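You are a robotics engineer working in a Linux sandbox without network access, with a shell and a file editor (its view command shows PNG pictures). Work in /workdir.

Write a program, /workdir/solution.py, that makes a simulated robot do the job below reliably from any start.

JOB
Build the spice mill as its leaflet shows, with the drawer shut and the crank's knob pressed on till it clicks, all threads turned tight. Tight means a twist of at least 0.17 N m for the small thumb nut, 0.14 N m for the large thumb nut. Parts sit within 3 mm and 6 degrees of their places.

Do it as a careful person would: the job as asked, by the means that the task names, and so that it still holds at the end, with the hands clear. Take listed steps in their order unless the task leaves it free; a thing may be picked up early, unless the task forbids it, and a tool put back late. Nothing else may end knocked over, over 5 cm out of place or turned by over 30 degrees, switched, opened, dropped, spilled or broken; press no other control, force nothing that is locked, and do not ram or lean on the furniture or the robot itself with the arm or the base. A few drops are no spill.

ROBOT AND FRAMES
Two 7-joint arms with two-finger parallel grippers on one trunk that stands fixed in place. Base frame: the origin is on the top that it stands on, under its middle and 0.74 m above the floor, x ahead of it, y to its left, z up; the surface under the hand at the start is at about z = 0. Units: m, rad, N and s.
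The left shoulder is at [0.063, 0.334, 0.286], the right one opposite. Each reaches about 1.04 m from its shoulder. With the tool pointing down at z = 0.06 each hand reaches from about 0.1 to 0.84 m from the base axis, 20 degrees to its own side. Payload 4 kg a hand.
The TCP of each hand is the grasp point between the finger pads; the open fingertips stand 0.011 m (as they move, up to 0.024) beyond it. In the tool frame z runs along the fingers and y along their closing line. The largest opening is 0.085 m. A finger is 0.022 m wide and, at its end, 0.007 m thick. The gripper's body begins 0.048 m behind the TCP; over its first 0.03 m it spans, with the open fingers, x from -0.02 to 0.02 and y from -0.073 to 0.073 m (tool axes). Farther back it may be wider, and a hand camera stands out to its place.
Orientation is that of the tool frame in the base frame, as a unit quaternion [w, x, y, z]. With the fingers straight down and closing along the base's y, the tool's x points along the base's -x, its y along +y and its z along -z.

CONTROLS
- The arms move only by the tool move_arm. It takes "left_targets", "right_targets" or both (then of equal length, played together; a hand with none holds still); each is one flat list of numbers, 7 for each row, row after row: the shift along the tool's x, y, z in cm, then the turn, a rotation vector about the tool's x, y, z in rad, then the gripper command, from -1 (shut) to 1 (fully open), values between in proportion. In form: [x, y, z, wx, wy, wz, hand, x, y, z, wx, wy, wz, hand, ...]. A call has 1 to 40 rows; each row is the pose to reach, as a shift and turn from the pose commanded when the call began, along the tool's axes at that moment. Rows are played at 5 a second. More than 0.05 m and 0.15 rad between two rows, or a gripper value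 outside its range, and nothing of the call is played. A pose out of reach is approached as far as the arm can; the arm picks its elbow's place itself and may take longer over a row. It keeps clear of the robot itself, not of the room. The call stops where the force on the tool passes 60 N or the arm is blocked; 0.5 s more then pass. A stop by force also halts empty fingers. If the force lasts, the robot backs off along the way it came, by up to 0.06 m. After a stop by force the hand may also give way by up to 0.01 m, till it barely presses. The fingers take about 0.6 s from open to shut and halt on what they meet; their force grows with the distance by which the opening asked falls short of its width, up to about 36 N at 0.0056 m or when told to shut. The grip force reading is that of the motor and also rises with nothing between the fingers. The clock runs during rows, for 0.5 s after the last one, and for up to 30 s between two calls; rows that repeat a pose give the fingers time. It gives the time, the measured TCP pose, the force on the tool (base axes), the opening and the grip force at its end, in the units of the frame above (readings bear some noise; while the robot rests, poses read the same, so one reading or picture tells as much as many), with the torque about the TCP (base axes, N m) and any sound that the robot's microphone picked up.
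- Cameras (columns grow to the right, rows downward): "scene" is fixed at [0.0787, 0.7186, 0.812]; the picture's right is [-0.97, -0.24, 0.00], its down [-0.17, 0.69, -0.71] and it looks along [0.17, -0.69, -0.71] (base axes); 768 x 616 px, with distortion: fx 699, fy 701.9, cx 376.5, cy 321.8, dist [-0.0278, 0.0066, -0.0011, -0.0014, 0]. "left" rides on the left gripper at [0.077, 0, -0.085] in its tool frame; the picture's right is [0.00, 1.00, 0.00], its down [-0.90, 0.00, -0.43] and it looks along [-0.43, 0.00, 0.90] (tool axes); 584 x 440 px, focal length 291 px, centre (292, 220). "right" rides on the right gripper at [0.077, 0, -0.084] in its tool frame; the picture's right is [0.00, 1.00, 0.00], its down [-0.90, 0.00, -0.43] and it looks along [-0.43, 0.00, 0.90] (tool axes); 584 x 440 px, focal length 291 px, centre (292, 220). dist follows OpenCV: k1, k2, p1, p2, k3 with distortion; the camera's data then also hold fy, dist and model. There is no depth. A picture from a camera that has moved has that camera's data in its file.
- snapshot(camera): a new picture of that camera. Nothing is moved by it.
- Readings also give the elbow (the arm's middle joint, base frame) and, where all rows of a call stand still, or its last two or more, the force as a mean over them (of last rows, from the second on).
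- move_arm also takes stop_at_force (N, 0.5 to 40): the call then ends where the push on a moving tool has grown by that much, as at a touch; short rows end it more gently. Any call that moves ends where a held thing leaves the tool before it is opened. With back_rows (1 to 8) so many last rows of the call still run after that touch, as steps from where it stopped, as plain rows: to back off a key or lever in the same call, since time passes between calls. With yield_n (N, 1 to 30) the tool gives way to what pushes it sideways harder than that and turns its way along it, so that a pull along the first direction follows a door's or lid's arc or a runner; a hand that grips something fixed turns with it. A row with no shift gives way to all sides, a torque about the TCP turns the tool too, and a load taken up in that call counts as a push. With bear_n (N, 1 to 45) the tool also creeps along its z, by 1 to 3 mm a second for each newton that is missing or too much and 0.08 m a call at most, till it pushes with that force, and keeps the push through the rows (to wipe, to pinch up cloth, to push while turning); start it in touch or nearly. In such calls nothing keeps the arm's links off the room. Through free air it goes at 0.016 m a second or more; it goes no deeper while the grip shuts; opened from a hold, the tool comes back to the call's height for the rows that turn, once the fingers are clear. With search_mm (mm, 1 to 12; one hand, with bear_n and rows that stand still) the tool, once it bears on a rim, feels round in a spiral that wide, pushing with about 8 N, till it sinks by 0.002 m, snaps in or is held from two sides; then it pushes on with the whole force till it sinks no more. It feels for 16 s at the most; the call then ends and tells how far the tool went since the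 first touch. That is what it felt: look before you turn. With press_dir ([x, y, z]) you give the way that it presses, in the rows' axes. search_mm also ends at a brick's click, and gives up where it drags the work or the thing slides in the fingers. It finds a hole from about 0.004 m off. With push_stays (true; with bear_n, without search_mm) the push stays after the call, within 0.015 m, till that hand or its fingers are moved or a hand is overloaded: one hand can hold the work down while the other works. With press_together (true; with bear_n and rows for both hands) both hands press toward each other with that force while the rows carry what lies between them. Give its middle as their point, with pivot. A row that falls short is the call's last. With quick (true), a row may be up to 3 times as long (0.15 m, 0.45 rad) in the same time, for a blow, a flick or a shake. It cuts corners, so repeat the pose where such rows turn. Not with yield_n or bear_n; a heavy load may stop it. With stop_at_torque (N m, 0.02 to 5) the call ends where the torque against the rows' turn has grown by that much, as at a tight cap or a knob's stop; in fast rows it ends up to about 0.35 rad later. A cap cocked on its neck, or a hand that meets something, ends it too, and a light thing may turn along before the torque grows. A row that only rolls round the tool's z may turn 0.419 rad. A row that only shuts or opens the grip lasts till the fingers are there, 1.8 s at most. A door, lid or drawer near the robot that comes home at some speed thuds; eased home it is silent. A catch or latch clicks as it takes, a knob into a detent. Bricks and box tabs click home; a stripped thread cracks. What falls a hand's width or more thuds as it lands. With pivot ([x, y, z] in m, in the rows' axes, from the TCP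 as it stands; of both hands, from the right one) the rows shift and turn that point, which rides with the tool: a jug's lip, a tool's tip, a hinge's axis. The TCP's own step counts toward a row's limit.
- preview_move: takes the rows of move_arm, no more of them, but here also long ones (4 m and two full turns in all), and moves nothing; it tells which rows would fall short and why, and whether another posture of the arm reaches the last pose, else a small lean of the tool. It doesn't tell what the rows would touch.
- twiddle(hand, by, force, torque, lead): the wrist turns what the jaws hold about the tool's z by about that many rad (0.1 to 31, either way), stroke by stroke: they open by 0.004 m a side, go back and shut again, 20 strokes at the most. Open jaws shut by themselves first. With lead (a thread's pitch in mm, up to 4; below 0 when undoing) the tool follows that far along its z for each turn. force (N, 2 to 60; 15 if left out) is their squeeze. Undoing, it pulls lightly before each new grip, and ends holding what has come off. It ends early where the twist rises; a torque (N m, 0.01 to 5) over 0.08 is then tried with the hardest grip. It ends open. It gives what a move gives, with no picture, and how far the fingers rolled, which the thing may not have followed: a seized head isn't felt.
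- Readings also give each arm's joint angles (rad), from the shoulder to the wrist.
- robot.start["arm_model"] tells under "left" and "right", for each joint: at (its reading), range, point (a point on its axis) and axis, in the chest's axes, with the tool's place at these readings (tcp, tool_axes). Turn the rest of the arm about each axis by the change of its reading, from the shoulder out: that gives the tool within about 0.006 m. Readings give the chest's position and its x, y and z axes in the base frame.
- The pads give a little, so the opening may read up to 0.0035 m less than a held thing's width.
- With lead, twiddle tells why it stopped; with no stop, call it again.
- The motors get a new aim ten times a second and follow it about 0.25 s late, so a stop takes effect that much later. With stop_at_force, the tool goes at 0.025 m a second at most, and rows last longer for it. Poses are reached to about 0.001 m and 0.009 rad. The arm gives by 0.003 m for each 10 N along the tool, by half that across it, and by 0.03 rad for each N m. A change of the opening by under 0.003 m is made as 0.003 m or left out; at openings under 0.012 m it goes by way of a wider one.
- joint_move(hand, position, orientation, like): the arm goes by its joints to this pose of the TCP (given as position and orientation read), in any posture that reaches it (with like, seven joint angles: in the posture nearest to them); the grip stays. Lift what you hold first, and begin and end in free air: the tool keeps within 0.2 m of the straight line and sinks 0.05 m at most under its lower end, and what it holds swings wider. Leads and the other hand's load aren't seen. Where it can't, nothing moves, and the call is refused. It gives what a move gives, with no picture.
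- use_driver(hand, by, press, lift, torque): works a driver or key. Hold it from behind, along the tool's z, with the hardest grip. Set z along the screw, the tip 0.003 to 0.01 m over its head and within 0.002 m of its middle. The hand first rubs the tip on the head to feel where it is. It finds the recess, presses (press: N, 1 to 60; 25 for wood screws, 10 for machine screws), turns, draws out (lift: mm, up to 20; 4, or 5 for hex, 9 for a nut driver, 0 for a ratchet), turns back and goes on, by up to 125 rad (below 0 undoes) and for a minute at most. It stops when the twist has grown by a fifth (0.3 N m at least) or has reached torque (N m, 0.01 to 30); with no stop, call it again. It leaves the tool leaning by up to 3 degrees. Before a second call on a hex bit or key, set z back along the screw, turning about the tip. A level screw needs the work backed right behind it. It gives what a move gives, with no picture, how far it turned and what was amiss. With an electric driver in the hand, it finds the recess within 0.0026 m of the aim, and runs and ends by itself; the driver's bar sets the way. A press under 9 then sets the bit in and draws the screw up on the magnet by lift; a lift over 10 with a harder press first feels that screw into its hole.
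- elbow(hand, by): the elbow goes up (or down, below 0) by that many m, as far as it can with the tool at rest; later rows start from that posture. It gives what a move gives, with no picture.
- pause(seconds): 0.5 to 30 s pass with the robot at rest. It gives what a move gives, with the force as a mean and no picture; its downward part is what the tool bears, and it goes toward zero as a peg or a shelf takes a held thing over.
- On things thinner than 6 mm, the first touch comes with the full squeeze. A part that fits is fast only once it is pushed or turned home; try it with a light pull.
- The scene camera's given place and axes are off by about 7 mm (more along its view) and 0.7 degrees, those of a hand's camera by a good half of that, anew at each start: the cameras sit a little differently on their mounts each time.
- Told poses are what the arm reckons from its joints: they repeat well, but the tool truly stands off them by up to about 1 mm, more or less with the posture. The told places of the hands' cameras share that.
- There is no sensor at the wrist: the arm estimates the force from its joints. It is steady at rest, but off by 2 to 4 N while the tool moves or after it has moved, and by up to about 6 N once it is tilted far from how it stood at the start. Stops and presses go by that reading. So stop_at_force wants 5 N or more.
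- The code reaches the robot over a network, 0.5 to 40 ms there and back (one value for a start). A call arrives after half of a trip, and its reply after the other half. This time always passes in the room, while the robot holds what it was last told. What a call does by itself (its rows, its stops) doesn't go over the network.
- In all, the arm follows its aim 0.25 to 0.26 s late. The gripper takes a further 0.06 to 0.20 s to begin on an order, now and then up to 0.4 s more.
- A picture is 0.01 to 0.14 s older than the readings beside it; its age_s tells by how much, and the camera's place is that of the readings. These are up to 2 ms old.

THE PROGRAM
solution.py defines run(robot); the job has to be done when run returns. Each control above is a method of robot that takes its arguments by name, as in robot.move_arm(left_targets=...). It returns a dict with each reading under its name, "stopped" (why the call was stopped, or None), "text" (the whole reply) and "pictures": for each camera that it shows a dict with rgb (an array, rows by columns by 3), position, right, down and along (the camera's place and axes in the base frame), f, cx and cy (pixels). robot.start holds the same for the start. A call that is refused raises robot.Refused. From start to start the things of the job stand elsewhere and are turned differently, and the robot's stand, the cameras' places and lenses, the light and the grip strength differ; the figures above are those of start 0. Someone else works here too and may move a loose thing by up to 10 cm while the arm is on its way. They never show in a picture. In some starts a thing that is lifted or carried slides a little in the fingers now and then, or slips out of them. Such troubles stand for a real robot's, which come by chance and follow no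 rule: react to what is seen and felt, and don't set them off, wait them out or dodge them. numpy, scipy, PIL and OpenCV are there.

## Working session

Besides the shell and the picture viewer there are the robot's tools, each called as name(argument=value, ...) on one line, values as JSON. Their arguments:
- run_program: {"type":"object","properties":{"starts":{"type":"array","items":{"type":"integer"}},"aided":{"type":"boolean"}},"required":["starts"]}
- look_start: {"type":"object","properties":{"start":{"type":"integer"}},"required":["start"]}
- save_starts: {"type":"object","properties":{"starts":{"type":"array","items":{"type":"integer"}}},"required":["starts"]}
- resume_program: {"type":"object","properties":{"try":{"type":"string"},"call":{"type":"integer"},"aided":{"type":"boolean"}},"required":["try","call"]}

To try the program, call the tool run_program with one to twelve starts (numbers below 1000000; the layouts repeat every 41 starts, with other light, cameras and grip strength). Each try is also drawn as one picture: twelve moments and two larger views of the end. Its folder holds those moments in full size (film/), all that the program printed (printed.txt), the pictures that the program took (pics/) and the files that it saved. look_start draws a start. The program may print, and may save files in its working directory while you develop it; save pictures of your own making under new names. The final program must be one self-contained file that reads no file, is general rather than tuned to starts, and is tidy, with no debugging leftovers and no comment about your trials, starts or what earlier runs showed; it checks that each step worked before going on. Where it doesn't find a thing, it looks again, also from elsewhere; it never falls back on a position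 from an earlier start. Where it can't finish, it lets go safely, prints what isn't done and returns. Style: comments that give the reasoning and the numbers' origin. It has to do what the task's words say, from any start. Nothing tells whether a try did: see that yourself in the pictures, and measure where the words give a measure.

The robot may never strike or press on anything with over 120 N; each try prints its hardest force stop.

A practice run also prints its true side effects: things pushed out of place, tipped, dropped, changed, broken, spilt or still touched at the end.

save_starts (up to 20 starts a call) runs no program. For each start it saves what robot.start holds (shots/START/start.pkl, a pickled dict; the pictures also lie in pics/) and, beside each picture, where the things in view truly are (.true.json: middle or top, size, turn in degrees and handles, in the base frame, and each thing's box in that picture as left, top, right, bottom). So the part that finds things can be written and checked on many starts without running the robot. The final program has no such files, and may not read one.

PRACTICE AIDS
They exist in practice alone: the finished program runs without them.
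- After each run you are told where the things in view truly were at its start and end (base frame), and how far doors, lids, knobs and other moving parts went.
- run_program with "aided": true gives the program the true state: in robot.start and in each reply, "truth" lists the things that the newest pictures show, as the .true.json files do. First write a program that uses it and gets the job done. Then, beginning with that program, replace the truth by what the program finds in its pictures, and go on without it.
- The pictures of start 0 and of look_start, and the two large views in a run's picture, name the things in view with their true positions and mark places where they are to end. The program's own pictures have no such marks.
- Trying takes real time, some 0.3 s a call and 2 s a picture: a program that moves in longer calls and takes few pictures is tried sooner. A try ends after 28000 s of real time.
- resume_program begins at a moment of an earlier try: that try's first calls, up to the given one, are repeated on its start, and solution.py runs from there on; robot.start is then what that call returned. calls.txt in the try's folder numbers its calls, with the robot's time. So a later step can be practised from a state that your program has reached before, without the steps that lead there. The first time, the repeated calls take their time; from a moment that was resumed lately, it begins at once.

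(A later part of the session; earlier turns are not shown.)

```bash
cd /workdir && ./L 030_start31 '==== 10' 200 | head -120
```

```text
==== 10 place small thumb nut call 218 t 494
MOVE small thumb nut seat cost 0.19 hold 23.4 from [231.3, 270.9, 27.7] yaw -0.524 lean 0.000 to [345.3, -134.7, 146.2] yaw -0.487 lean 0.000
refit small thumb nut q 0.76 moved [-1.2, 0.9, 0.0] 0.011 
MISHAP Slip: stopped in row 8 (right hand): the held thing left the tool; the commanded pose is now the measured one
HUNT small thumb nut [275.1, 191.6, 256.9] yaw -0.043 up [0.014, -0.008, 1.0]
search small thumb nut floor 0.000 q 0.76 [265.8, 223.7, 14.0] yaw 0.006 up [0.0, 0.0, -1.0] 
search small thumb nut floor 0.066 q 0.00 None 
search small thumb nut floor 0.111 q 0.00 None 
MOVE small thumb nut ASIDE cost 3.05 hold 23.4 from [278.9, 223.7, 26.2] yaw -0.000 lean 0.800 to [328.8, 173.5, 26.5] yaw 0.530 lean -0.771
refit small thumb nut q 0.74 moved [-1.3, 0.2, 0.0] 0.051 
let_go [-4.8, 236.8, 12.9] yaw 0.527 up [0.864, 0.503, -0.0]
refit small thumb nut q 0.49 moved [-1.9, -1.4, 0.0] 0.015 
MOVE small thumb nut ASIDE cost 1.57 hold 23.4 from [345.0, 183.1, 25.7] yaw -2.596 lean 0.000 to [267.0, 204.3, 25.7] yaw -2.596 lean 0.000
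refit small thumb nut q 0.50 moved [-0.0, 0.5, 0.0] 0.045 
let_go [-85.1, 256.8, 11.7] yaw 0.550 up [0.853, 0.523, 0.005]
refit small thumb nut q 0.51 moved [1.5, 1.2, 0.0] 0.004 
MOVE small thumb nut ASIDE cost 1.57 hold 23.4 from [268.6, 205.5, 25.7] yaw 0.541 lean 0.000 to [267.0, 204.3, 25.7] yaw 0.541 lean 0.000
refit small thumb nut q 0.55 moved [-0.0, 0.4, 0.0] 0.049 
let_go [-85.8, 256.4, 12.4] yaw 0.541 up [0.857, 0.515, 0.003]
refit small thumb nut q 0.53 moved [-1.2, 0.4, 0.0] 0.081 
MOVE small thumb nut ASIDE cost 1.57 hold 23.4 from [266.2, 204.1, 25.7] yaw 0.461 lean 0.000 to [267.1, 204.2, 25.7] yaw 0.461 lean 0.000
refit small thumb nut q 0.53 moved [0.1, 0.4, 0.0] 0.039 
let_go [-86.6, 256.3, 12.1] yaw 0.465 up [0.894, 0.448, 0.001]
refit small thumb nut q 0.53 moved [-1.0, 0.1, 0.0] 0.053 
MOVE small thumb nut ASIDE cost 1.57 hold 23.4 from [266.3, 203.9, 25.7] yaw 0.408 lean 0.000 to [267.2, 204.1, 25.7] yaw 0.408 lean 0.000
refit small thumb nut q 0.51 moved [0.2, -0.1, 0.0] 0.003 
let_go [-86.1, 258.1, 12.3] yaw 0.407 up [0.918, 0.395, 0.002]
refit small thumb nut q 0.47 moved [-0.0, 1.3, 0.0] 0.044 
MOVE small thumb nut ASIDE cost 1.57 hold 23.4 from [267.3, 205.1, 25.7] yaw 0.364 lean 0.000 to [267.2, 204.0, 25.7] yaw 0.364 lean 0.000
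refit small thumb nut q 0.50 moved [0.3, -0.1, 0.0] 0.004 
let_go [-86.2, 257.8, 11.7] yaw 0.360 up [0.936, 0.352, -0.002]
refit small thumb nut q 0.51 moved [0.3, 1.0, 0.0] 0.047 
MOVE small thumb nut ASIDE cost 1.57 hold 23.4 from [267.7, 204.6, 25.7] yaw 0.317 lean 0.000 to [267.2, 203.9, 25.7] yaw 0.317 lean 0.000
refit small thumb nut q 0.50 moved [0.0, -0.1, 0.0] 0.005 
let_go [-86.9, 258.3, 11.8] yaw 0.317 up [0.95, 0.311, 0.003]
refit small thumb nut q 0.52 moved [-0.0, 0.8, 0.0] 0.003 
MOVE small thumb nut ASIDE cost 1.57 hold 23.4 from [267.2, 204.7, 25.7] yaw 0.321 lean 0.000 to [267.2, 203.9, 25.7] yaw 0.321 lean 0.000
refit small thumb nut q 0.51 moved [-0.7, -0.1, 0.0] 0.014 
let_go [-86.4, 257.7, 11.9] yaw 0.316 up [0.95, 0.311, -0.001]
refit small thumb nut q 0.53 moved [-0.0, -0.3, 0.0] 0.031 
MOVE small thumb nut ASIDE cost 1.57 hold 23.4 from [267.3, 203.4, 25.7] yaw 0.290 lean 0.000 to [267.2, 203.9, 25.7] yaw 0.290 lean 0.000
refit small thumb nut q 0.51 moved [-0.4, -0.0, 0.0] 0.007 
let_go [-85.4, 257.8, 12.4] yaw 0.287 up [0.959, 0.283, 0.004]
refit small thumb nut q 0.53 moved [2.1, -0.2, 0.0] 0.055 
MOVE small thumb nut ASIDE cost 1.57 hold 23.4 from [269.4, 203.2, 25.7] yaw 0.235 lean 0.000 to [267.3, 203.8, 25.7] yaw 0.235 lean 0.000
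refit small thumb nut q 0.52 moved [0.1, 0.3, 0.0] 0.026 
let_go [-88.1, 258.7, 11.7] yaw 0.235 up [0.972, 0.233, -0.004]
refit small thumb nut q 0.53 moved [-1.6, -1.5, 0.0] 0.028 
MOVE small thumb nut ASIDE cost 1.57 hold 23.4 from [265.6, 202.5, 25.7] yaw 0.263 lean 0.000 to [267.3, 203.8, 25.7] yaw 0.263 lean 0.000
refit small thumb nut q 0.55 moved [-0.5, -0.4, 0.0] 0.044 
MISHAP Slip: stopped in row 4 (right hand): the held thing left the tool; the commanded pose is now the measured one
END 794.1
```

```bash
cd /workdir && cat src/20_shapes.py; cat t45.py; cat lib.py
```

```text
# ---------------------------------------------------------------- shapes
# The helpers below take millimetres and give metres. Sizes were measured on the parts with the
# hand camera and the jaws; a part's origin is the middle of its underside, on its axis.

def circle(radius, z, x=0, y=0, n=40):
    a = headings(n)
    return np.c_[x + radius * np.cos(a), y + radius * np.sin(a), np.full(n, z)] * MM


def lathe(*profile, x=0, y=0):
    """Corners of a convex turned body, from (radius, height) pairs."""
    return np.vstack([circle(radius, z, x, y) for radius, z in profile])


def box(xs, ys, zs):
    return np.array(list(itertools.product(xs, ys, zs))) * MM


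def bevelled_box(xs, ys, zs, bevel=1.3):
    inset = [(a + bevel, b - bevel) for a, b in (xs, ys, zs)]
    return np.vstack([box(xs, inset[1], inset[2]), box(inset[0], ys, inset[2]),
                      box(inset[0], inset[1], zs)])


def plate(stations, height):
    """Corners of a flat plate, from (x, half width) pairs."""
    return np.vstack([box([x], (-half, half), (0, height)) for x, half in stations])


def rectangle(xs, ys, z):
    return box(xs, ys, [z])[[0, 1, 3, 2]]


def square(half, z):
    return rectangle((-half, half), (-half, half), z)


class Solid:
    """A convex body with one finish."""

    def __init__(self, points, finish=''):
        self.points, self.finish = points, finish

    @cached_property
    def planes(self):
        return np.unique(ConvexHull(self.points).equations.round(6), axis=0)

    def hides(self, eye, points, skin):
        """Which points have this body, grown by `skin`, between them and the eye."""
        normals = self.planes[:, :3]
        outside = normals @ eye + self.planes[:, 3] - skin
        rate = (points - eye) @ normals.T
        crossing = -outside / np.where(np.abs(rate) < 1e-12, 1e-12, rate)
        enters = np.where(rate < 0, crossing, 0).max(1)
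        leaves = np.where(rate < 0, 1, crossing).min(1)
        return enters < np.minimum(leaves, 1)


class Shape:
    """Convex bodies, and the rims on them that show as edges although they are no silhouette."""

    def __init__(self, solids, rims=()):
        self.solids, self.rims = solids, list(rims)
        self.points = np.vstack([solid.points for solid in solids])
        self.middle = (self.points.min(0) + self.points.max(0)) / 2
        self.radius = norm(self.points - self.middle).max()
        self.height = self.points[:, 2].max()

    @cached_property
    def filling(self):
        """Its corners, and points some 6 mm apart all through it."""
        ends = zip(self.points.min(0), self.points.max(0))
        grid = np.array(list(itertools.product(*(np.linspace(a, b, int((b - a) / 0.006) + 2) for a, b in ends))))
        inside = [(grid @ s.planes[:, :3].T + s.planes[:, 3]).max(1) < MM for s in self.solids]
        return np.vstack([self.points, grid[np.any(inside, axis=0)]])


class Hold:
    """A way to take a standing part, in its frame and in millimetres.

    width: between the jaws. floor: how low the fingertips may go. at: where the jaws' middle is.
    sides: the yaws at which the tool may stand (None: any). spare: the jaws' play on each side.
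    cost: how much worse it is than the best. rough: it is only good for putting the part aside.
    """

    def __init__(self, width, floor, at=(0, 0, 0), sides=None, spare=6, cost=0.0, rough=False):
        self.width, self.floor, self.at, self.sides = width * MM, floor * MM, vec(*at) * MM, sides
        self.opening, self.cost, self.rough = min(width + 2 * spare, 85) * MM, cost + rough, rough
        self.least = max(0.4 * width, width - (15 if rough else 3.5)) * MM     # the gap with it held


class Kind(Shape):
    """A kind of part.

    turns: in how many yaws it is the same (0: in all). reversible: it has no upside.
    tilts: the angles at which it can rest, the one in which it is laid out first.
    waist: where along its axis to take it when it lies, and its width there (mm).
    """

    def __init__(self, name, solids, rims, holds, count=1, turns=0, reversible=False,
                 tilts=(0,), waist=None):
        super().__init__(solids, rims)
        self.name, self.holds, self.count, self.turns = name, holds, count, turns
        self.reversible, self.tilts = reversible, tilts
        self.waist = waist and Hold(waist[1], 1.5, (0, 0, waist[0]), rough=bool(turns))

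    def resting(self, tilt):
        """Its pose on a level top, with its middle over the origin."""
        R = rot_y(tilt)
        return Pose(-np.r_[(R @ self.middle)[:2], (self.points @ R[2]).min()], R)


def tube(name, finish, radius, bore, height, floor, count=1):
    return Kind(name, [Solid(lathe((radius, 0), (radius, height)), finish)],
                [circle(bore, height), circle(bore, 0)], [Hold(2 * radius, floor)], count,
                reversible=True, tilts=(0, PI / 2), waist=(0.7 * height, 2 * radius))


def thumb_nut(name, radius, boss, bore, count):
    return Kind(name, [Solid(lathe((radius, 4.2), (radius, 14)), 'brass'),
                       Solid(lathe((boss, 0), (boss, 4.2)), 'brass')],
                [circle(bore, 14), circle(bore, 0)], [Hold(2 * radius, 3.5)], count,
                tilts=(0, PI / 2, PI), waist=(9, 2 * radius))


LOWER_BURR = tube('lower burr', 'steel', 22.5, 4.4, 14, 1.5)
BUSH = tube('copper bush', 'copper', 9, 4.4, 10, 1.5)
PILLAR = tube('pillar', 'steel', 9, 3.4, 36.5, 17, count=2)
RING = tube('burr ring', 'green', 29, 24, 36, 17)
WASHER = tube('washer', 'red', 11, 3.4, 8, 1.5, count=2)
COLLAR = tube('collar', 'steel', 13, 4.4, 8, 1.5)
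SMALL_NUT = thumb_nut('small thumb nut', 11.7, 7.5, 3.3, 2)
LARGE_NUT = thumb_nut('large thumb nut', 16.7, 9.5, 4.3, 1)
# Fallen over, the upper burr rests on its disc and its square, 10 degrees past level.
UPPER_BURR = Kind(
    'upper burr',
    [Solid(lathe((22.5, 0), (22.5, 16)), 'steel'), Solid(lathe((10, 16), (10, 85)), 'steel'),
     Solid(box((-7, 7), (-7, 7), (85, 102)), 'steel')],
    [circle(4.4, 102), square(7, 102)],
    [Hold(14, 86.5, sides=headings(4)), Hold(20, 64, rough=True)],
    turns=4, tilts=(0, np.radians(100)), waist=(55, 20))
# The hopper can swing about the jaws' closing line, so that line has to run along its bridge.
HOPPER = Kind(
    'hopper',
    [Solid(lathe((18, 8.3), (40, 39), (40, 45)), 'brass'),
     Solid(plate([(-90, 9), (-22, 27), (22, 27), (90, 9)], 8.3), 'black')],
    [circle(37, 45), circle(3.5, 8.3, x=78), circle(3.5, 8.3, x=-78)],
    [Hold(80, 28, sides=np.add.outer(headings(2), PI / 2 + spread(0.2, 0.2)).ravel()),
     Hold(80, 28, rough=True)], turns=2)
LID = Kind(
    'lid',
    [Solid(lathe((42, 5.5), (42, 10)), 'wood'), Solid(lathe((17, 10), (17, 22)), 'wood'),
     Solid(lathe((35, 0), (35, 5.5)), 'wood')],
    [circle(10.8, 22)], [Hold(34, 11.5)])
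CRANK = Kind(
    'crank',
    [Solid(plate([(-12.8, 7), (-5, 13.5), (3, 13.5), (89.7, 7.9), (94, 3.8)], 7.7), 'black'),
     Solid(lathe((13.5, 7.7), (13.5, 15.6)), 'black'),
     Solid(lathe((3.7, 7.7), (3.7, 26.5), (2.7, 27.5), x=85), 'steel')],
    [square(7.5, 15.6)], [Hold(27, 1.5, sides=headings(2)), Hold(27, 9.2, cost=0.8)], turns=1)
# The drawer's x runs from its knob to its back, so that in the mill it has the mill's yaw. It is
# held across its width, or by its front above the knob, which lets the tool lean sideways.
DRAWER = Kind(
    'drawer',
    [Solid(box((-24, 46), (-27.5, 27.5), (0, 34)), 'wood'),
     Solid(box((-30, -24), (-27.7, 27.7), (0, 38.5)), 'wood'),
     Solid(lathe((8, -46), (8, -37))[:, [2, 0, 1]] + 21 * MM * UP, 'brass')],
    [rectangle((-24, 42.4), (-23.9, 23.9), 34)],
    [Hold(55.4, 18, (-22, 0, 0), headings(2)),
     Hold(6, 30, (-27, 0, 0), headings(2) + PI / 2, spare=4, cost=0.5),
     Hold(3.6, 23, (44.2, 0, 0), headings(2) + PI / 2, spare=5, rough=True)]
    + [Hold(3.6, 23, (5, y, 0), headings(2), spare=5, rough=True) for y in (-25.7, 25.7)],
    turns=1)
DRAWER_KNOB = Shape(DRAWER.solids[2:])     # all that shows of it when it is shut
KNOB = Kind(
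    'knob', [Solid(lathe((8.9, 0), (12.8, 12.6), (12.6, 28.6), (8.7, 34)), 'walnut')],
    [circle(3.8, 0)], [Hold(25.6, 14)], tilts=(PI / 2, 0, PI), waist=(20.5, 25.6))

# Large and distinct parts come first: they are found first and can't be taken for small ones.
KINDS = [HOPPER, DRAWER, LID, RING, CRANK, UPPER_BURR, LOWER_BURR, LARGE_NUT, KNOB, WASHER,
         SMALL_NUT, BUSH, PILLAR, COLLAR]

# The mill's frame lies on the table under the centre rod; its drawer opens toward -x.
STUD_Y, ROD_TOP, STUD_TOP, DECK = 78 * MM, 202.7 * MM, 129.6 * MM, 66 * MM
MILL = Shape(
    [Solid(bevelled_box((-43.8, 43.8), (-93.8, 93.8), (54.3, 66.3)), 'walnut'),
     Solid(bevelled_box((-49.7, 49.7), (-111.7, 111.7), (0, 12.5)), 'walnut'),
     Solid(box((-40, 40), (-90, 90), (12.5, 54.3)), 'walnut'),
     Solid(lathe((4, 66.3), (4, 201.5), (3, 202.7)))]
    + [Solid(lathe((3, 66.3), (3, 128.5), (2, 129.6), y=y)) for y in (-78, 78)])
# An A3 card that leans back by 30 degrees behind the mill; its frame is under its lower edge.
LEAFLET = Shape([Solid(np.vstack([box((0, 1), (-210, 210), [3]),
                                  box((149, 150), (-210, 210), [261])]), 'paper')])
# The edge of the kitchen counter's top, which runs along the table's right side.
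COUNTER_EDGE = Shape([Solid(box((-200, 250), (-1, 0), (130, 170)))])

# The light side faces of the wide open pads, in the tool frame: a mark for the hand camera.
PAD_SIDES = Shape([Solid(box((10.9, 11), ys, (-25.1, 9))) for ys in ((44.3, 49.4), (-49.4, -44.3))])
PAD_HALF = 11 * MM      # half a pad's width


def fingertip(gap):
    """How far the fingertips reach beyond the TCP: they swing on 57 mm links."""
    return 11 * MM + np.sqrt((57.15 * MM) ** 2 - (gap / 2 - 5 * MM) ** 2) - 43.6 * MM


def loft(near, far):
    """Points on a block with two rectangular ends, each (x range, y range, z), 6 mm apart."""
    a, b = (rectangle(*end)[:, None] for end in (near, far))
    rings = a + (b - a) * np.linspace(0, 1, int(norm(b - a).max() / 0.006) + 2)[:, None]
    share = np.linspace(0, 1, int(norm(a - np.roll(a, 1, 0)).max() / 0.006) + 2)[:, None]
    sides = rings[:, :, None] + (np.roll(rings, 1, 0) - rings)[:, :, None] * share
    ends = sides[0, [0, -1], :, None] * share + sides[2, [0, -1], ::-1, None] * (1 - share)
    return np.vstack([sides.reshape(-1, 3), ends.reshape(-1, 3)])


class Gripper:
    """The hand at one opening, in the tool frame."""

    def __init__(self, gap):
        y, tip = gap / 2 / MM, fingertip(gap) / MM
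        pad, wide = (-11, 11), (-19.5, 19.5)
        finger = [loft((pad, (y, y + 7), tip), (pad, (y, y + 7), tip - 38)),
                  loft((pad, (y + 7, y + 12.5), tip - 8), (pad, (y + 7, y + 12.5), tip - 40))]
        links = [loft((wide, (y + 1, y + 13), tip - 38), (wide, (7, 19), -65)),
                 loft(((-16, 16), (y + 10, y + 32), tip - 44), (wide, (30, 64 + y / 4), -62)),
                 loft((wide, (30, 64 + y / 4), -62), (wide, (30, 64 + y / 4), -85))]
        body = [loft(((-15, 15), (-25, 25), -48), ((-15, 15), (-40, 40), -102)),
                loft(((-56, -31), (-16, 16), -83), ((-56, -31), (-16, 16), -125)),    # cable box
                loft(((80, 95), (-15, 15), -83), ((64, 103), (-15, 15), -102)),       # camera
                loft(((64, 103), (-15, 15), -102), ((38, 78), (-15, 15), -127)),      # its stalk
                loft(((36, 86), (-46, 46), -144), ((36, 86), (-46, 46), -168))]       # vision bar
        body += [circle(radius, -102, n=32) for radius in (23, 31)]
        body += [circle(39, -h, n=32) for h in range(102, 260, 8)]
        body += [circle(55, -h, n=32) for h in range(260, 360, 12)]                   # wrist
        finger, links = ([p * (1, side, 1) for p in pieces for side in (1, -1)]
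                         for pieces in (finger, links))
        self.pieces = finger + links
        self.fingers, self.body = np.vstack(finger), np.vstack(links + body)
        self.points = np.vstack([self.fingers, self.body])


@lru_cache(maxsize=None)
def gripper_at(millimetres):
    return Gripper(millimetres * MM)


def gripper(gap):
    return gripper_at(round(gap / MM))

exec(open('lib.py').read())
import collections
f=sorted(glob.glob('runs/027_start15/c*.pkl'))[0];S=scene_from(pickle.load(open(f,'rb')));print(f)
upto=int(sys.argv[1])
for s in SEATS[:upto]:
    p=next(p for p in S.parts if p.kind is s.kind and p.state==Part.LOOSE);p.pose=s.pose(S);p.state=Part.MOUNTED
K=part_of(S,'knob');print(K.state,K.middle,K.pose.R[:,2],S.mill.pose.p,S.mill.pose.yaw,S.mill.pose.inverse()(K.middle))
P=Planner(S,K)
nm=lambda o:getattr(getattr(o,'shape',None),'name','mill' if o is S.mill else str(o))
for name,G in (('plain',grasps(KNOB,K.pose)),('tight',tight_grasps(KNOB,K.pose,S.mill.pose.yaw))):
  c=collections.Counter();best=[]
  for x in G:
    if posture(x.tool) is None: c['reach']+=1;continue
    h=P.hand_cost(x.tool,x.hold.opening)
    c['ok' if h[0]<np.inf else 'hit']+=1
    hand=gripper(x.hold.opening);F=min(P.near(x.tool(hand.fingers)),key=lambda a:a[1],default=(0,1));B=min(P.near(x.tool(hand.body)),key=lambda a:a[1],default=(0,1))
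    best.append((min(F[1],B[1]-.003),f'yaw {x.tool.yaw:.2f} lean {lean_of(x.tool):.2f} w {x.hold.width*1e3:.0f} {nm(F[0])} {F[1]*1e3:.1f} {nm(B[0])} {B[1]*1e3:.1f} cost {h[0]:.1f} way {h[0]<np.inf and P.way_in(x.tool,x.hold.opening) is not None}'))
  print(name,c)
  for b in sorted(best,reverse=True)[:8]: print('  ',b[1])
m=P.to_table(SEATS[-1],[S.mill.pose.p]);print(m and (m.cost,m.blockers))
print([ (j['range']) for j in pickle.load(open('shots/15/start.pkl','rb'))['arm_model']['right']['joints']] if 'joints' in pickle.load(open('shots/15/start.pkl','rb'))['arm_model']['right'] else pickle.load(open('shots/15/start.pkl','rb'))['arm_model']['right'].keys())
import glob,pickle,json,time,sys
for f in sorted(glob.glob('/workdir/src/*.py')): exec(compile(open(f).read(),f,'exec'))
from zoom import zoom,tile
np.set_printoptions(suppress=True,linewidth=220,precision=3)
def pics(d,pat='[sm][0-9]'): return {f.split('/')[-1][:-4]:pickle.load(open(f,'rb')) for f in sorted(glob.glob(f'{d}/{pat}.pkl'))}
TN={'mill drawer':DRAWER,'lower burr':LOWER_BURR,'copper bush':BUSH,'upper burr':UPPER_BURR,'green burr ring':RING,'hopper':HOPPER,'pillar':PILLAR,'red fibre washer':WASHER,'hopper lid':LID,'crank':CRANK,'steel collar':COLLAR,'small thumb nut':SMALL_NUT,'large thumb nut':LARGE_NUT,'crank knob':KNOB}
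def truth(start):
    out=[]
    for f in glob.glob(f'/workdir/shots/{start%41}/pics/*.true.json'):
        for t in json.load(open(f))['things']:
            if t['name'] in TN and not any(u['name']==t['name'] and u['centre']==t['centre'] for u in out): out.append(t)
    res=[]
    for t in out:
        k=TN[t['name']];yaw=np.radians(t['yaw'])+(PI/2 if k is DRAWER else 0)
        R=rot_z(yaw)
        if k is KNOB: R=R@rot_y(PI/2)
        p=vec(*t['centre'])-R@k.middle
        if k is not KNOB: p[2]=0
        res.append(Thing(k,Pose(p,R)))
    return res
def draw(view,things,screens=(),s=2,box=None,gamma=.7):
    pts=[view.outline(t.shape,t.pose,[u for u in screens if u is not t]).pixels for t in things]
    pts=np.vstack(pts)
    if box is None: box=(0,0,584,440)
    if box=='auto': box=(*(pts.min(0)-12),*(pts.max(0)+12))
    if s is None: s=max(1,int(420/max(box[2]-box[0],box[3]-box[1])))
    rgb=view.rgb.copy();rgb[view.open==0]=rgb[view.open==0]*0.7+(0,0,40)
    return zoom(rgb,box,s,gamma,pts,grid=False)
def mkview(p,cam,gap=None):
    V=View(p,cam,p.get('gap',0.085) if gap is None else gap);V.rgb=p['rgb'];return V
CAL=pickle.load(open('/workdir/cal.pkl','rb'))
def tabletint(V):
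    G=level_shifts(.2,.01)*(1,1.5,0)+(.3,-.1,0);px=V.project(G);px=px[look_up(V.open,px)>0]
    return np.median(look_up(tint(V.smooth),px),0)
def setup(s,pat='s[0-9]'):
    c=CAL[s];cam=Camera();cam.fix=c[:6];cam.slack=2
    Vs=[mkview(p,cam,0.085) for p in pics(f'/workdir/runs/005_start{s}',pat).values()];cam.table=tabletint(Vs[0])
    return cam,Vs,Thing(MILL,Pose((c[6],c[7],0),rot_z(c[8])))
def compare(S,s):
    T=truth(s);out=[]
    for p in S.parts:
        c=[t for t in T if t.shape is p.kind]
        if p.pose is None: out.append(f'{p.kind.name} MISSING q={getattr(p,"quality",0):.2f}');continue
        if not c: out.append(f'{p.kind.name}:{getattr(p,"quality",0):.2f} ?');continue
        t=min(c,key=lambda t:norm(t.middle-p.middle));e=norm((t.middle-p.middle)[:2])*1e3
        tu=p.kind.turns or (1 if p.kind is KNOB else 0);ye=np.degrees(wrap(t.pose.yaw-p.pose.yaw,2*PI/tu)) if tu else 0
        out.append(f'{p.kind.name[:9]}:{getattr(p,"quality",0):.2f}'+(f' **{e:.1f}mm {ye:.0f}deg' if e>1.6 or abs(ye)>3 else ''))
    return ' | '.join(out)
def load(s,pat='s[0-6]'):
    S=Scene();c,m,l,S.counter=pickle.load(open(f'/workdir/v/room{s}.pkl','rb'));S.camera.__dict__.update(c)
    S.mill=Thing(MILL,Pose(m['p'],m['R']));S.leaflet=Thing(LEAFLET,Pose(l['p'],l['R']))
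    return S,[mkview(p,S.camera,0.085) for p in pics(f'/workdir/runs/005_start{s}',pat).values()]
def _un(d): return None if d is None else Pose(d[0],np.array(d[1]))
def scene_from(d):
    S=Scene();S.camera.__dict__.update({k:np.array(v) if isinstance(v,list) else v for k,v in d['camera'].items()})
    S.mill=d['mill'] and Thing(MILL,_un(d['mill']));S.leaflet=d['leaflet'] and Thing(LEAFLET,_un(d['leaflet']));S.counter=d['counter']
    for p,e in zip(S.parts,d['parts']): p.pose,p.state,p.fell=_un(e['pose']),e['state'],e['fell']
    S.strays=[np.array(s) for s in d['strays']];S.d=d;return S
def shot(run,n,S=None):
    """(scene, view) of picture n in a run folder"""
    d=pickle.load(open(f'/workdir/runs/{run}/p{n:03d}.pkl','rb'));p=dict(d['pic']);p['rgb']=cv2.imdecode(np.frombuffer(p['rgb'],'u1'),1)
    S=S or scene_from(d['state']);V=mkview(p,S.camera,d['gap']);V.truth=d['truth'];V.held=_un(d['state']['held']);return S,V
def part_of(S,name,i=0): return [p for p in S.parts if p.kind.name.startswith(name)][i]
def save(name,im):
    from PIL import Image
    (im if hasattr(im,'save') else Image.fromarray(np.asarray(im).astype('u1'))).save('/workdir/v/'+name)
```

```bash
cd /workdir && ./L 030_start27 '==== 13' 200 | head -90
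```

```text
==== 13 place crank call 362 t 1290
MOVE crank seat cost 1.71 hold 27.0 from [475.2, -333.7, 35.5] yaw 3.142 lean -0.450 to [394.6, -311.1, 201.5] yaw 1.199 lean -0.450
refit crank q 0.77 moved [0.8, -1.1, 0.0] 0.003 
take_aim shift [0, 0, 0] slid [-0.0, -0.0, -0.8] turn [0.003, 0.002, 0.0] 
let_go [-0.3, -1.8, 167.3] yaw -1.571 up [-0.006, 0.002, 1.0]
along_seat crank q 0.57 off [0.1, -0.8, 0.9] yaw -0.009 
==== 14 place collar call 381 t 1325
MOVE collar seat cost 0.69 hold 26.0 from [190.2, -556.3, 27.5] yaw 2.356 lean -0.250 to [398.2, -308.2, 210.5] yaw 2.354 lean -0.250
refit collar q 0.81 moved [-0.8, -1.3, 0.0] 0.042 
take_aim shift [0, 0, 0] slid [-0.3, 0.3, -0.8] turn [0.002, 0.001, -0.008] 
let_go [0.2, -0.9, 183.5] yaw 0.000 up [-0.005, 0.001, 1.0]
along_seat collar q 0.72 off [-0.3, -0.2, -0.5] yaw -0.000 
==== 15 place large thumb nut call 397 t 1356
MOVE large thumb nut seat cost 0.32 hold 33.4 from [640.1, -577.1, 26.8] yaw -1.047 lean 0.000 to [396.4, -306.4, 218.3] yaw -1.056 lean 0.000
refit large thumb nut q 0.81 moved [-0.3, -1.6, 0.0] 0.02 
take_aim shift [0, 0, 0] slid [-0.6, 0.4, 0.3] turn [0.005, -0.004, 0.001] 
let_go [-0.8, -1.2, 197.4] yaw 1.485 up [0.007, -0.006, 1.0]
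along_seat large thumb nut q 0.71 off [-1.0, -0.7, 5.6] yaw -0.000 
==== 15 secure large thumb nut call 417 t 1411
along_seat large thumb nut q 0.76 off [0.6, -0.4, 0.8] yaw -0.000 
==== 16 g knob call 429 t 1615
sight_crank [0.0, 0.0, 166.0] yaw -1.599 up [0.0, 0.0, 1.0] 
==== 16 place knob call 436 t 1637
MOVE knob seat cost 1.03 hold 25.6 from [96.7, -438.6, 26.4] yaw 1.359 lean -0.800 to [398.0, -378.3, 203.8] yaw 1.282 lean 0.771
refit knob q 0.91 moved [-2.4, -2.4, 0.0] 0.007 
take_aim shift [0, 0, 0] slid [-0.2, 0.0, 0.7] turn [-0.001, 0.002, 0.002] 
let_go [0.3, -86.3, 175.8] yaw -1.806 up [0.002, -0.0, 1.0]
along_seat knob q 0.64 off [-1.1, -1.4, 9.4] yaw -0.000 
MOVE knob seat cost 0.00 hold 25.6 from [397.7, -392.7, 221.1] yaw 0.524 lean 0.000 to [398.8, -391.4, 211.7] yaw 0.521 lean 0.000
refit knob q 0.68 moved [-4.3, -3.9, 0.0] 0.031 
take_aim shift [0, 0, 0] slid [-1.2, -0.7, -4.2] turn [-0.003, 0.008, -0.003] 
let_go [0.2, -92.3, 176.7] yaw -1.587 up [-0.006, 0.002, 1.0]
along_seat knob q 0.04 off [-0.2, 0.1, 16.3] yaw 0.000 
HUNT knob [396.8, -398.7, 176.7] yaw -1.586 up [-0.006, 0.002, 1.0]
search knob floor 0.000 q 0.00 None 
search knob floor 0.066 q 0.39 [433.4, -294.1, 66.0] yaw 0.008 up [0.0, 0.0, 1.0] 
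search knob floor 0.111 q 0.29 [439.3, -311.8, 123.6] yaw -1.663 up [-0.092, -0.996, 0.0] 
search knob floor 0.152 q 0.25 [449.6, -343.1, 164.8] yaw -1.741 up [-0.169, -0.986, 0.0] 
along_seat knob q 0.01 off [-0.3, 0.3, -0.5] yaw 0.000 
search knob floor 0.000 q 0.00 None 
search knob floor 0.066 q 0.30 [369.4, -368.9, 78.8] yaw -1.467 up [0.104, -0.995, 0.0] 
search knob floor 0.111 q 0.33 [474.9, -242.8, 123.6] yaw -3.008 up [-0.991, -0.134, 0.0] 
search knob floor 0.152 q 0.10 [449.5, -358.3, 164.8] yaw 2.972 up [-0.986, 0.169, 0.0] 
along_seat knob q 0.01 off [-0.3, 0.2, -0.5] yaw -0.000 
search knob floor 0.000 q 0.57 [591.8, -675.0, 12.8] yaw 2.996 up [-0.989, 0.145, 0.0] (4.3s)
search knob floor 0.066 q 0.26 [425.0, -236.0, 66.0] yaw -0.034 up [0.0, 0.0, 1.0] (5.8s)
search knob floor 0.111 q 0.20 [375.1, -271.7, 123.6] yaw 1.526 up [0.045, 0.999, 0.0] (4.6s)
search knob floor 0.152 q 0.11 [396.9, -263.3, 164.8] yaw -0.011 up [1.0, -0.011, 0.0] 
along_seat knob q 0.01 off [-0.3, 0.1, 0.3] yaw 0.000 
MOVE knob ASIDE cost 3.78 hold 34.5 from [576.7, -662.6, 27.5] yaw -1.744 lean -0.450 to [218.2, -56.5, 27.5] yaw -1.744 lean -0.450
refit knob q 0.74 moved [0.6, 1.2, 0.0] 0.075 
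let_go [-161.9, 237.8, 16.0] yaw 2.991 up [-0.989, 0.15, -0.003]
refit knob q 0.82 moved [0.2, -3.7, 0.0] 0.015 
MOVE knob ASIDE cost 0.46 hold 25.6 from [215.6, -70.2, 27.8] yaw -0.130 lean 0.250 to [315.5, -46.3, 27.8] yaw -0.130 lean 0.250
refit knob q 0.81 moved [0.1, -0.5, 0.0] 0.031 
let_go [-63.1, 257.5, 12.8] yaw 3.013 up [-0.992, 0.129, 0.003]
refit knob q 0.82 moved [0.5, 3.4, 0.0] 0.01 
MOVE knob seat cost 1.18 hold 25.6 from [306.1, -41.9, 27.6] yaw -0.121 lean -0.650 to [390.9, -405.6, 201.5] yaw -1.849 lean 0.921
refit knob q 0.84 moved [0.5, -0.2, 0.0] 0.015 
take_aim shift [0, 0, 0] slid [-0.2, -0.4, 0.4] turn [0.002, 0.002, -0.004] 
let_go [1.1, -76.8, 179.0] yaw 1.272 up [-0.002, -0.006, 1.0]
along_seat knob q 0.08 off [0.4, 0.4, -0.1] yaw 0.000 
HUNT knob [397.6, -383.2, 179.0] yaw 1.273 up [-0.002, -0.006, 1.0]
search knob floor 0.000 q 0.85 [558.4, -321.7, 12.8] yaw -2.867 up [-0.962, -0.271, 0.0] 
search knob floor 0.066 q 0.52 [368.3, -248.2, 78.8] yaw 1.490 up [0.081, 0.997, 0.0] 
search knob floor 0.111 q 0.29 [431.4, -214.6, 123.6] yaw -1.530 up [0.04, -0.999, 0.0] 
search knob floor 0.152 q 0.28 [396.9, -230.3, 152.0] yaw -0.063 up [0.0, 0.0, 1.0] 
along_seat knob q 0.02 off [0.4, -0.3, 9.2] yaw 0.000 
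MOVE knob ASIDE cost 0.59 hold 25.6 from [538.7, -327.2, 25.8] yaw -2.867 lean 0.000 to [313.9, -44.0, 25.8] yaw 2.369 lean 0.000
refit knob q 0.80 moved [-0.7, -0.4, 0.0] 0.012 
let_go [-67.4, 247.7, 13.6] yaw 2.363 up [-0.712, 0.703, -0.005]
refit knob q 0.76 moved [1.6, 1.5, 0.0] 0.007 
MOVE knob seat cost 1.11 hold 25.6 from [308.5, -36.0, 26.4] yaw -0.765 lean -0.800 to [392.9, -405.0, 203.8] yaw -1.606 lean 0.771
refit knob q 0.84 moved [-1.1, -0.8, 0.0] 0.013 
take_aim shift [0, 0, 0] slid [-0.4, 0.3, 0.0] turn [-0.004, 0.007, 0.003] 
let_go [0.2, -92.7, 176.8] yaw 1.580 up [0.004, -0.006, 1.0]
along_seat knob q 0.03 off [0.0, 0.2, 21.6] yaw 0.000 
HUNT knob [396.7, -399.1, 176.8] yaw 1.581 up [0.004, -0.006, 1.0]
search knob floor 0.000 q 0.90 [395.0, -582.2, 12.8] yaw 1.236 up [0.329, 0.944, 0.0] 
search knob floor 0.066 q 0.39 [365.4, -248.0, 78.8] yaw 1.470 up [0.101, 0.995, 0.0] 
search knob floor 0.111 q 0.24 [420.5, -332.3, 123.6] yaw -1.637 up [-0.066, -0.998, 0.0] 
search knob floor 0.152 q 0.18 [376.5, -220.8, 164.8] yaw -1.539 up [0.032, -0.999, 0.0] 
along_seat knob q 0.03 off [-0.2, -0.0, -1.9] yaw 0.000 
MOVE knob seat cost 1.23 hold 25.6 from [404.1, -556.0, 27.6] yaw 1.236 lean 0.650 to [393.9, -405.7, 201.5] yaw 1.322 lean -0.921
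refit knob q 0.86 moved [-2.6, -1.8, 0.0] 0.007 
take_aim shift [0, 0, 0] slid [0.3, 0.6, 0.1] turn [0.001, 0.005, -0.001] 
let_go [0.4, -86.3, 180.2] yaw 1.288 up [0.0, -0.002, 1.0]
along_seat knob q 0.00 off [0.2, -0.1, -2.4] yaw -0.000 
HUNT knob [396.9, -392.7, 180.2] yaw 1.289 up [0.0, -0.002, 1.0]
search knob floor 0.000 q 0.83 [415.1, -457.1, 34.0] yaw -0.008 up [0.0, -0.0, -1.0] 
```

```bash
cd /workdir && ./LL 030_start27 '==== 16 place' 'HUNT' 260 | head -60; cat t46.py; cat zoom.py
```

```text
==== 16 place knob call 436 t 1637
MOVE knob seat cost 1.03 hold 25.6 from [96.7,-438.6,26.4] yaw 1.359 lean -0.800 to [398.0,-378.3,203.8] yaw 1.282 lean 0.771
  437 t1642.5 joint_move  [279.9,-439.3,290.2] yaw 1.358 lean 0.004 F[1.9,-0.2,1.0] g85.1  
  438 t1646.7  [96.2,-437.1,86.0] yaw 1.359 lean -0.802 n18 err [-0.5,1.5,-0.4] 0.003 F[-0.7,-1.6,-0.4] g37.7  
  439 PIC
refit knob q 0.91 moved [-2.4,-2.4,0.0] 0.007 
  440 t1647.7  [94.8,-441.4,87.1] yaw 1.369 lean -0.800 n2 err [0.3,-0.4,0.7] 0.003 F[-0.1,-0.1,-2.7] g37.7  
  441 t1651.3 S10 [95.0,-440.6,26.3] yaw 1.367 lean -0.802 n15 err [0.5,0.4,-0.1] 0.003 F[0.4,-1.3,-1.2] g37.7  
  442 t1652.4  [95.0,-440.6,26.3] yaw 1.367 lean -0.802 n1 err [0.5,0.4,-0.1] 0.003 F[0.3,-1.3,-1.1] g25.9  
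  443 t1653.3  [94.8,-441.5,47.2] yaw 1.366 lean -0.800 n2 err [0.3,-0.5,0.8] 0.003 F[0.0,-2.1,-4.0] g25.9  
  444 t1658.9  [397.2,-377.7,291.0] yaw 1.283 lean 0.771 n25 err [-0.8,0.6,1.0] 0.005 F[1.1,-0.6,3.5] g25.9  
  445 t1660.0  [397.8,-378.0,234.8] yaw 1.281 lean 0.762 n3 err [-0.2,0.5,-0.2] 0.007 F[2.5,0.7,4.0] g25.9  
  446 PIC
take_aim shift [0,0,0] slid [-0.2,0.0,0.7] turn [-0.001,0.002,0.002] 
  447 t1663.1 S7 [398.4,-378.8,221.5] yaw 1.279 lean 0.768 n18 err [0.3,-0.4,14.9] 0.003 F[1.0,-1.6,5.3] g25.9  TOUCH 12 
  448 t1669.7 {'bear_n': 9,'press_dir': [-0.69,-0.0,0.72],'search_mm': 2} [395.8,-380.0,203.1] yaw 1.277 lean 0.761 n8 err [-2.6,-1.2,-18.4] 0.009 F[1.8,1.4,4.6] g25.9  stopped in row 8 (right hand): it sank and bears again,or is held from two sides; the comma
  449 t1670.4 S7 [395.8,-379.8,205.1] yaw 1.276 lean 0.769 n1 err [-0.1,-0.0,-1.5] 0.004 F[1.7,1.2,2.1] g25.9  
  450 t1671.3  [400.2,-379.5,205.2] yaw 1.335 lean 0.769 n2 err [0.3,0.2,0.1] 0.004 F[-0.8,-0.6,3.3] g25.9  
let_go [0.3,-86.3,175.8] yaw -1.806 up [0.002,-0.0,1.0]
  451 t1672.3  [400.2,-379.5,205.2] yaw 1.335 lean 0.769 n1 err [0.3,0.2,0.1] 0.004 F[-0.8,-0.5,3.4] g38.1  
  452 t1673.2  [399.6,-380.1,225.8] yaw 1.336 lean 0.769 n2 err [-0.3,-0.4,0.7] 0.005 F[1.5,-1.0,0.7] g38.1  
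  453 t1674.2  [399.9,-379.7,255.3] yaw 1.336 lean 0.769 n2 err [0.0,0.0,0.2] 0.005 F[3.1,-1.4,0.9] g38.1  
  454 PIC
along_seat knob q 0.64 off [-1.1,-1.4,9.4] yaw -0.000 
  455 t1676.6  [400.2,-379.8,289.8] yaw 1.330 lean 0.004 n9 err [0.3,-0.1,-0.2] 0.008 F[1.2,0.2,-0.6] g38.1  
MOVE knob seat cost 0.00 hold 25.6 from [397.7,-392.7,221.1] yaw 0.524 lean 0.000 to [398.8,-391.4,211.7] yaw 0.521 lean 0.000
  456 t1679.8 joint_move  [398.0,-392.7,290.1] yaw 0.526 lean 0.002 F[-0.8,-0.4,1.9] g38.1  
  457 t1681.4  [397.0,-392.9,280.9] yaw 0.518 lean 0.002 n5 err [-0.7,-0.2,-0.2] 0.007 F[2.9,-0.7,1.4] g38.1  
  458 PIC
refit knob q 0.68 moved [-4.3,-3.9,0.0] 0.031 
  459 t1682.4  [394.1,-396.5,280.9] yaw 0.526 lean -0.007 n2 err [0.7,0.2,-0.2] 0.008 F[1.5,0.4,0.5] g38.1  
  460 t1686.0 S10 [394.2,-396.2,221.2] yaw 0.526 lean -0.006 n15 err [0.8,0.5,0.1] 0.007 F[2.5,0.1,1.8] g38.1  
  461 t1686.9  [394.3,-396.4,221.2] yaw 0.526 lean -0.006 n1 err [0.9,0.3,0.1] 0.007 F[1.9,1.1,2.4] g25.9  
  462 t1687.8  [394.4,-396.4,241.4] yaw 0.526 lean -0.006 n2 err [1.0,0.3,0.3] 0.007 F[1.1,1.1,-0.1] g25.9  
  463 t1689.6  [398.4,-391.5,290.0] yaw 0.518 lean -0.001 n6 err [-0.4,-0.1,0.0] 0.004 F[1.7,-0.9,0.1] g25.9  
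  464 t1690.7  [399.7,-391.1,243.4] yaw 0.526 lean -0.001 n3 err [0.1,-0.2,-0.2] 0.006 F[0.2,-0.9,2.4] g25.9  
  465 PIC
take_aim shift [0,0,0] slid [-1.2,-0.7,-4.2] turn [-0.003,0.008,-0.003] 
  466 t1692.9 S7 [400.3,-391.2,239.4] yaw 0.526 lean -0.001 n17 err [0.6,-0.4,20.0] 0.007 F[-0.3,0.4,3.1] g25.9  TOUCH 8 (
  467 t1704.3 {'bear_n': 9,'press_dir': [0.0,0.0,1.0],'search_mm': 4} [401.4,-398.5,214.3] yaw 0.538 lean -0.011 n8 err [1.1,-7.3,-25.1] 0.016 F[0.7,-0.3,1.8] g25.9  stopped in row 8 (right hand): it sank and bears again,or is held from two sides; the commande
  468 t1705.1 S7 [401.6,-397.6,219.4] yaw 0.522 lean -0.009 n1 err [0.2,0.8,0.0] 0.003 F[-1.0,-0.2,-3.0] g25.9  
  469 t1706.0  [397.4,-398.1,218.9] yaw 0.481 lean -0.013 n2 err [-0.1,-0.4,-0.5] 0.009 F[1.9,-0.5,0.8] g25.9  
let_go [0.2,-92.3,176.7] yaw -1.587 up [-0.006,0.002,1.0]
  470 t1707.0  [397.3,-398.1,218.8] yaw 0.472 lean -0.013 n1 err [-0.2,-0.4,-0.6] 0.009 F[1.4,-0.3,0.0] g37.7  
  471 t1707.9  [396.8,-397.9,239.0] yaw 0.472 lean -0.013 n2 err [-0.7,-0.2,-0.4] 0.009 F[-0.6,-0.1,-1.3] g37.7  
  472 t1708.8  [398.1,-397.7,269.7] yaw 0.483 lean 0.001 n2 err [0.6,0.0,0.3] 0.012 F[-0.2,-0.2,-0.6] g37.7  
  473 PIC
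along_seat knob q 0.04 off [-0.2,0.1,16.3] yaw 0.000 
  474 t1710.3  [398.4,-397.6,289.9] yaw 0.483 lean -0.003 n4 err [0.3,0.1,-0.1] 0.004 F[0.7,-1.0,-0.2] g37.7  
HUNT knob [396.8,-398.7,176.7] yaw -1.586 up [-0.006,0.002,1.0]
exec(open('lib.py').read())
ims=[]
for n in (369,378,386,390):
    S,V=shot('029_start8',n)[:2]
    ims.append(V.rgb)
from PIL import Image
Image.fromarray(np.vstack([np.hstack(ims[:2]),np.hstack(ims[2:])])).save('v/a.png')
for n in (354,357,366,369,378,386):
    d=pickle.load(open(f'runs/029_start8/p{n}.pkl','rb'))
    print(n,[(t['centre'],t.get('size')) for t in (d['truth'] if isinstance(d['truth'],list) else d['truth']['things']) if 'collar' in t['name']])
import cv2,numpy as np
def zoom(rgb,box,s=4,gamma=0.7,pts=None,grid=True):
    x0,y0,x1,y1=[int(v) for v in box]
    M=np.array([[s,0,-x0*s+(s-1)/2],[0,s,-y0*s+(s-1)/2]],float)
    a=cv2.warpAffine(np.ascontiguousarray(rgb[:,:,::-1]),M,((x1-x0)*s,(y1-y0)*s),flags=cv2.INTER_CUBIC)
    a=(255*(a/255.)**gamma).astype('uint8')
    if pts is not None:
        for u,v in pts:
            if abs(u)<2000 and abs(v)<2000: cv2.circle(a,(int(round((u-x0)*s+(s-1)/2)),int(round((v-y0)*s+(s-1)/2))),1,(0,255,0),-1)
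    if grid:
        for u in range((x0//20+1)*20,x1,20): cv2.putText(a,str(u),(int((u-x0)*s)-10,10),0,0.35,(0,255,255));cv2.line(a,(int((u-x0)*s+s//2),12),(int((u-x0)*s+s//2),18),(0,255,255))
        for v in range((y0//20+1)*20,y1,20): cv2.putText(a,str(v),(0,int((v-y0)*s)+4),0,0.35,(0,255,255));cv2.line(a,(24,int((v-y0)*s+s//2)),(30,int((v-y0)*s+s//2)),(0,255,255))
    return a
def tile(ims,cols,out):
    h=max(i.shape[0] for i in ims);w=max(i.shape[1] for i in ims)
    W=np.zeros((h*((len(ims)+cols-1)//cols),w*cols,3),'uint8')
    for k,i in enumerate(ims): W[h*(k//cols):h*(k//cols)+i.shape[0],w*(k%cols):w*(k%cols)+i.shape[1]]=i
    cv2.imwrite(out,W)
```

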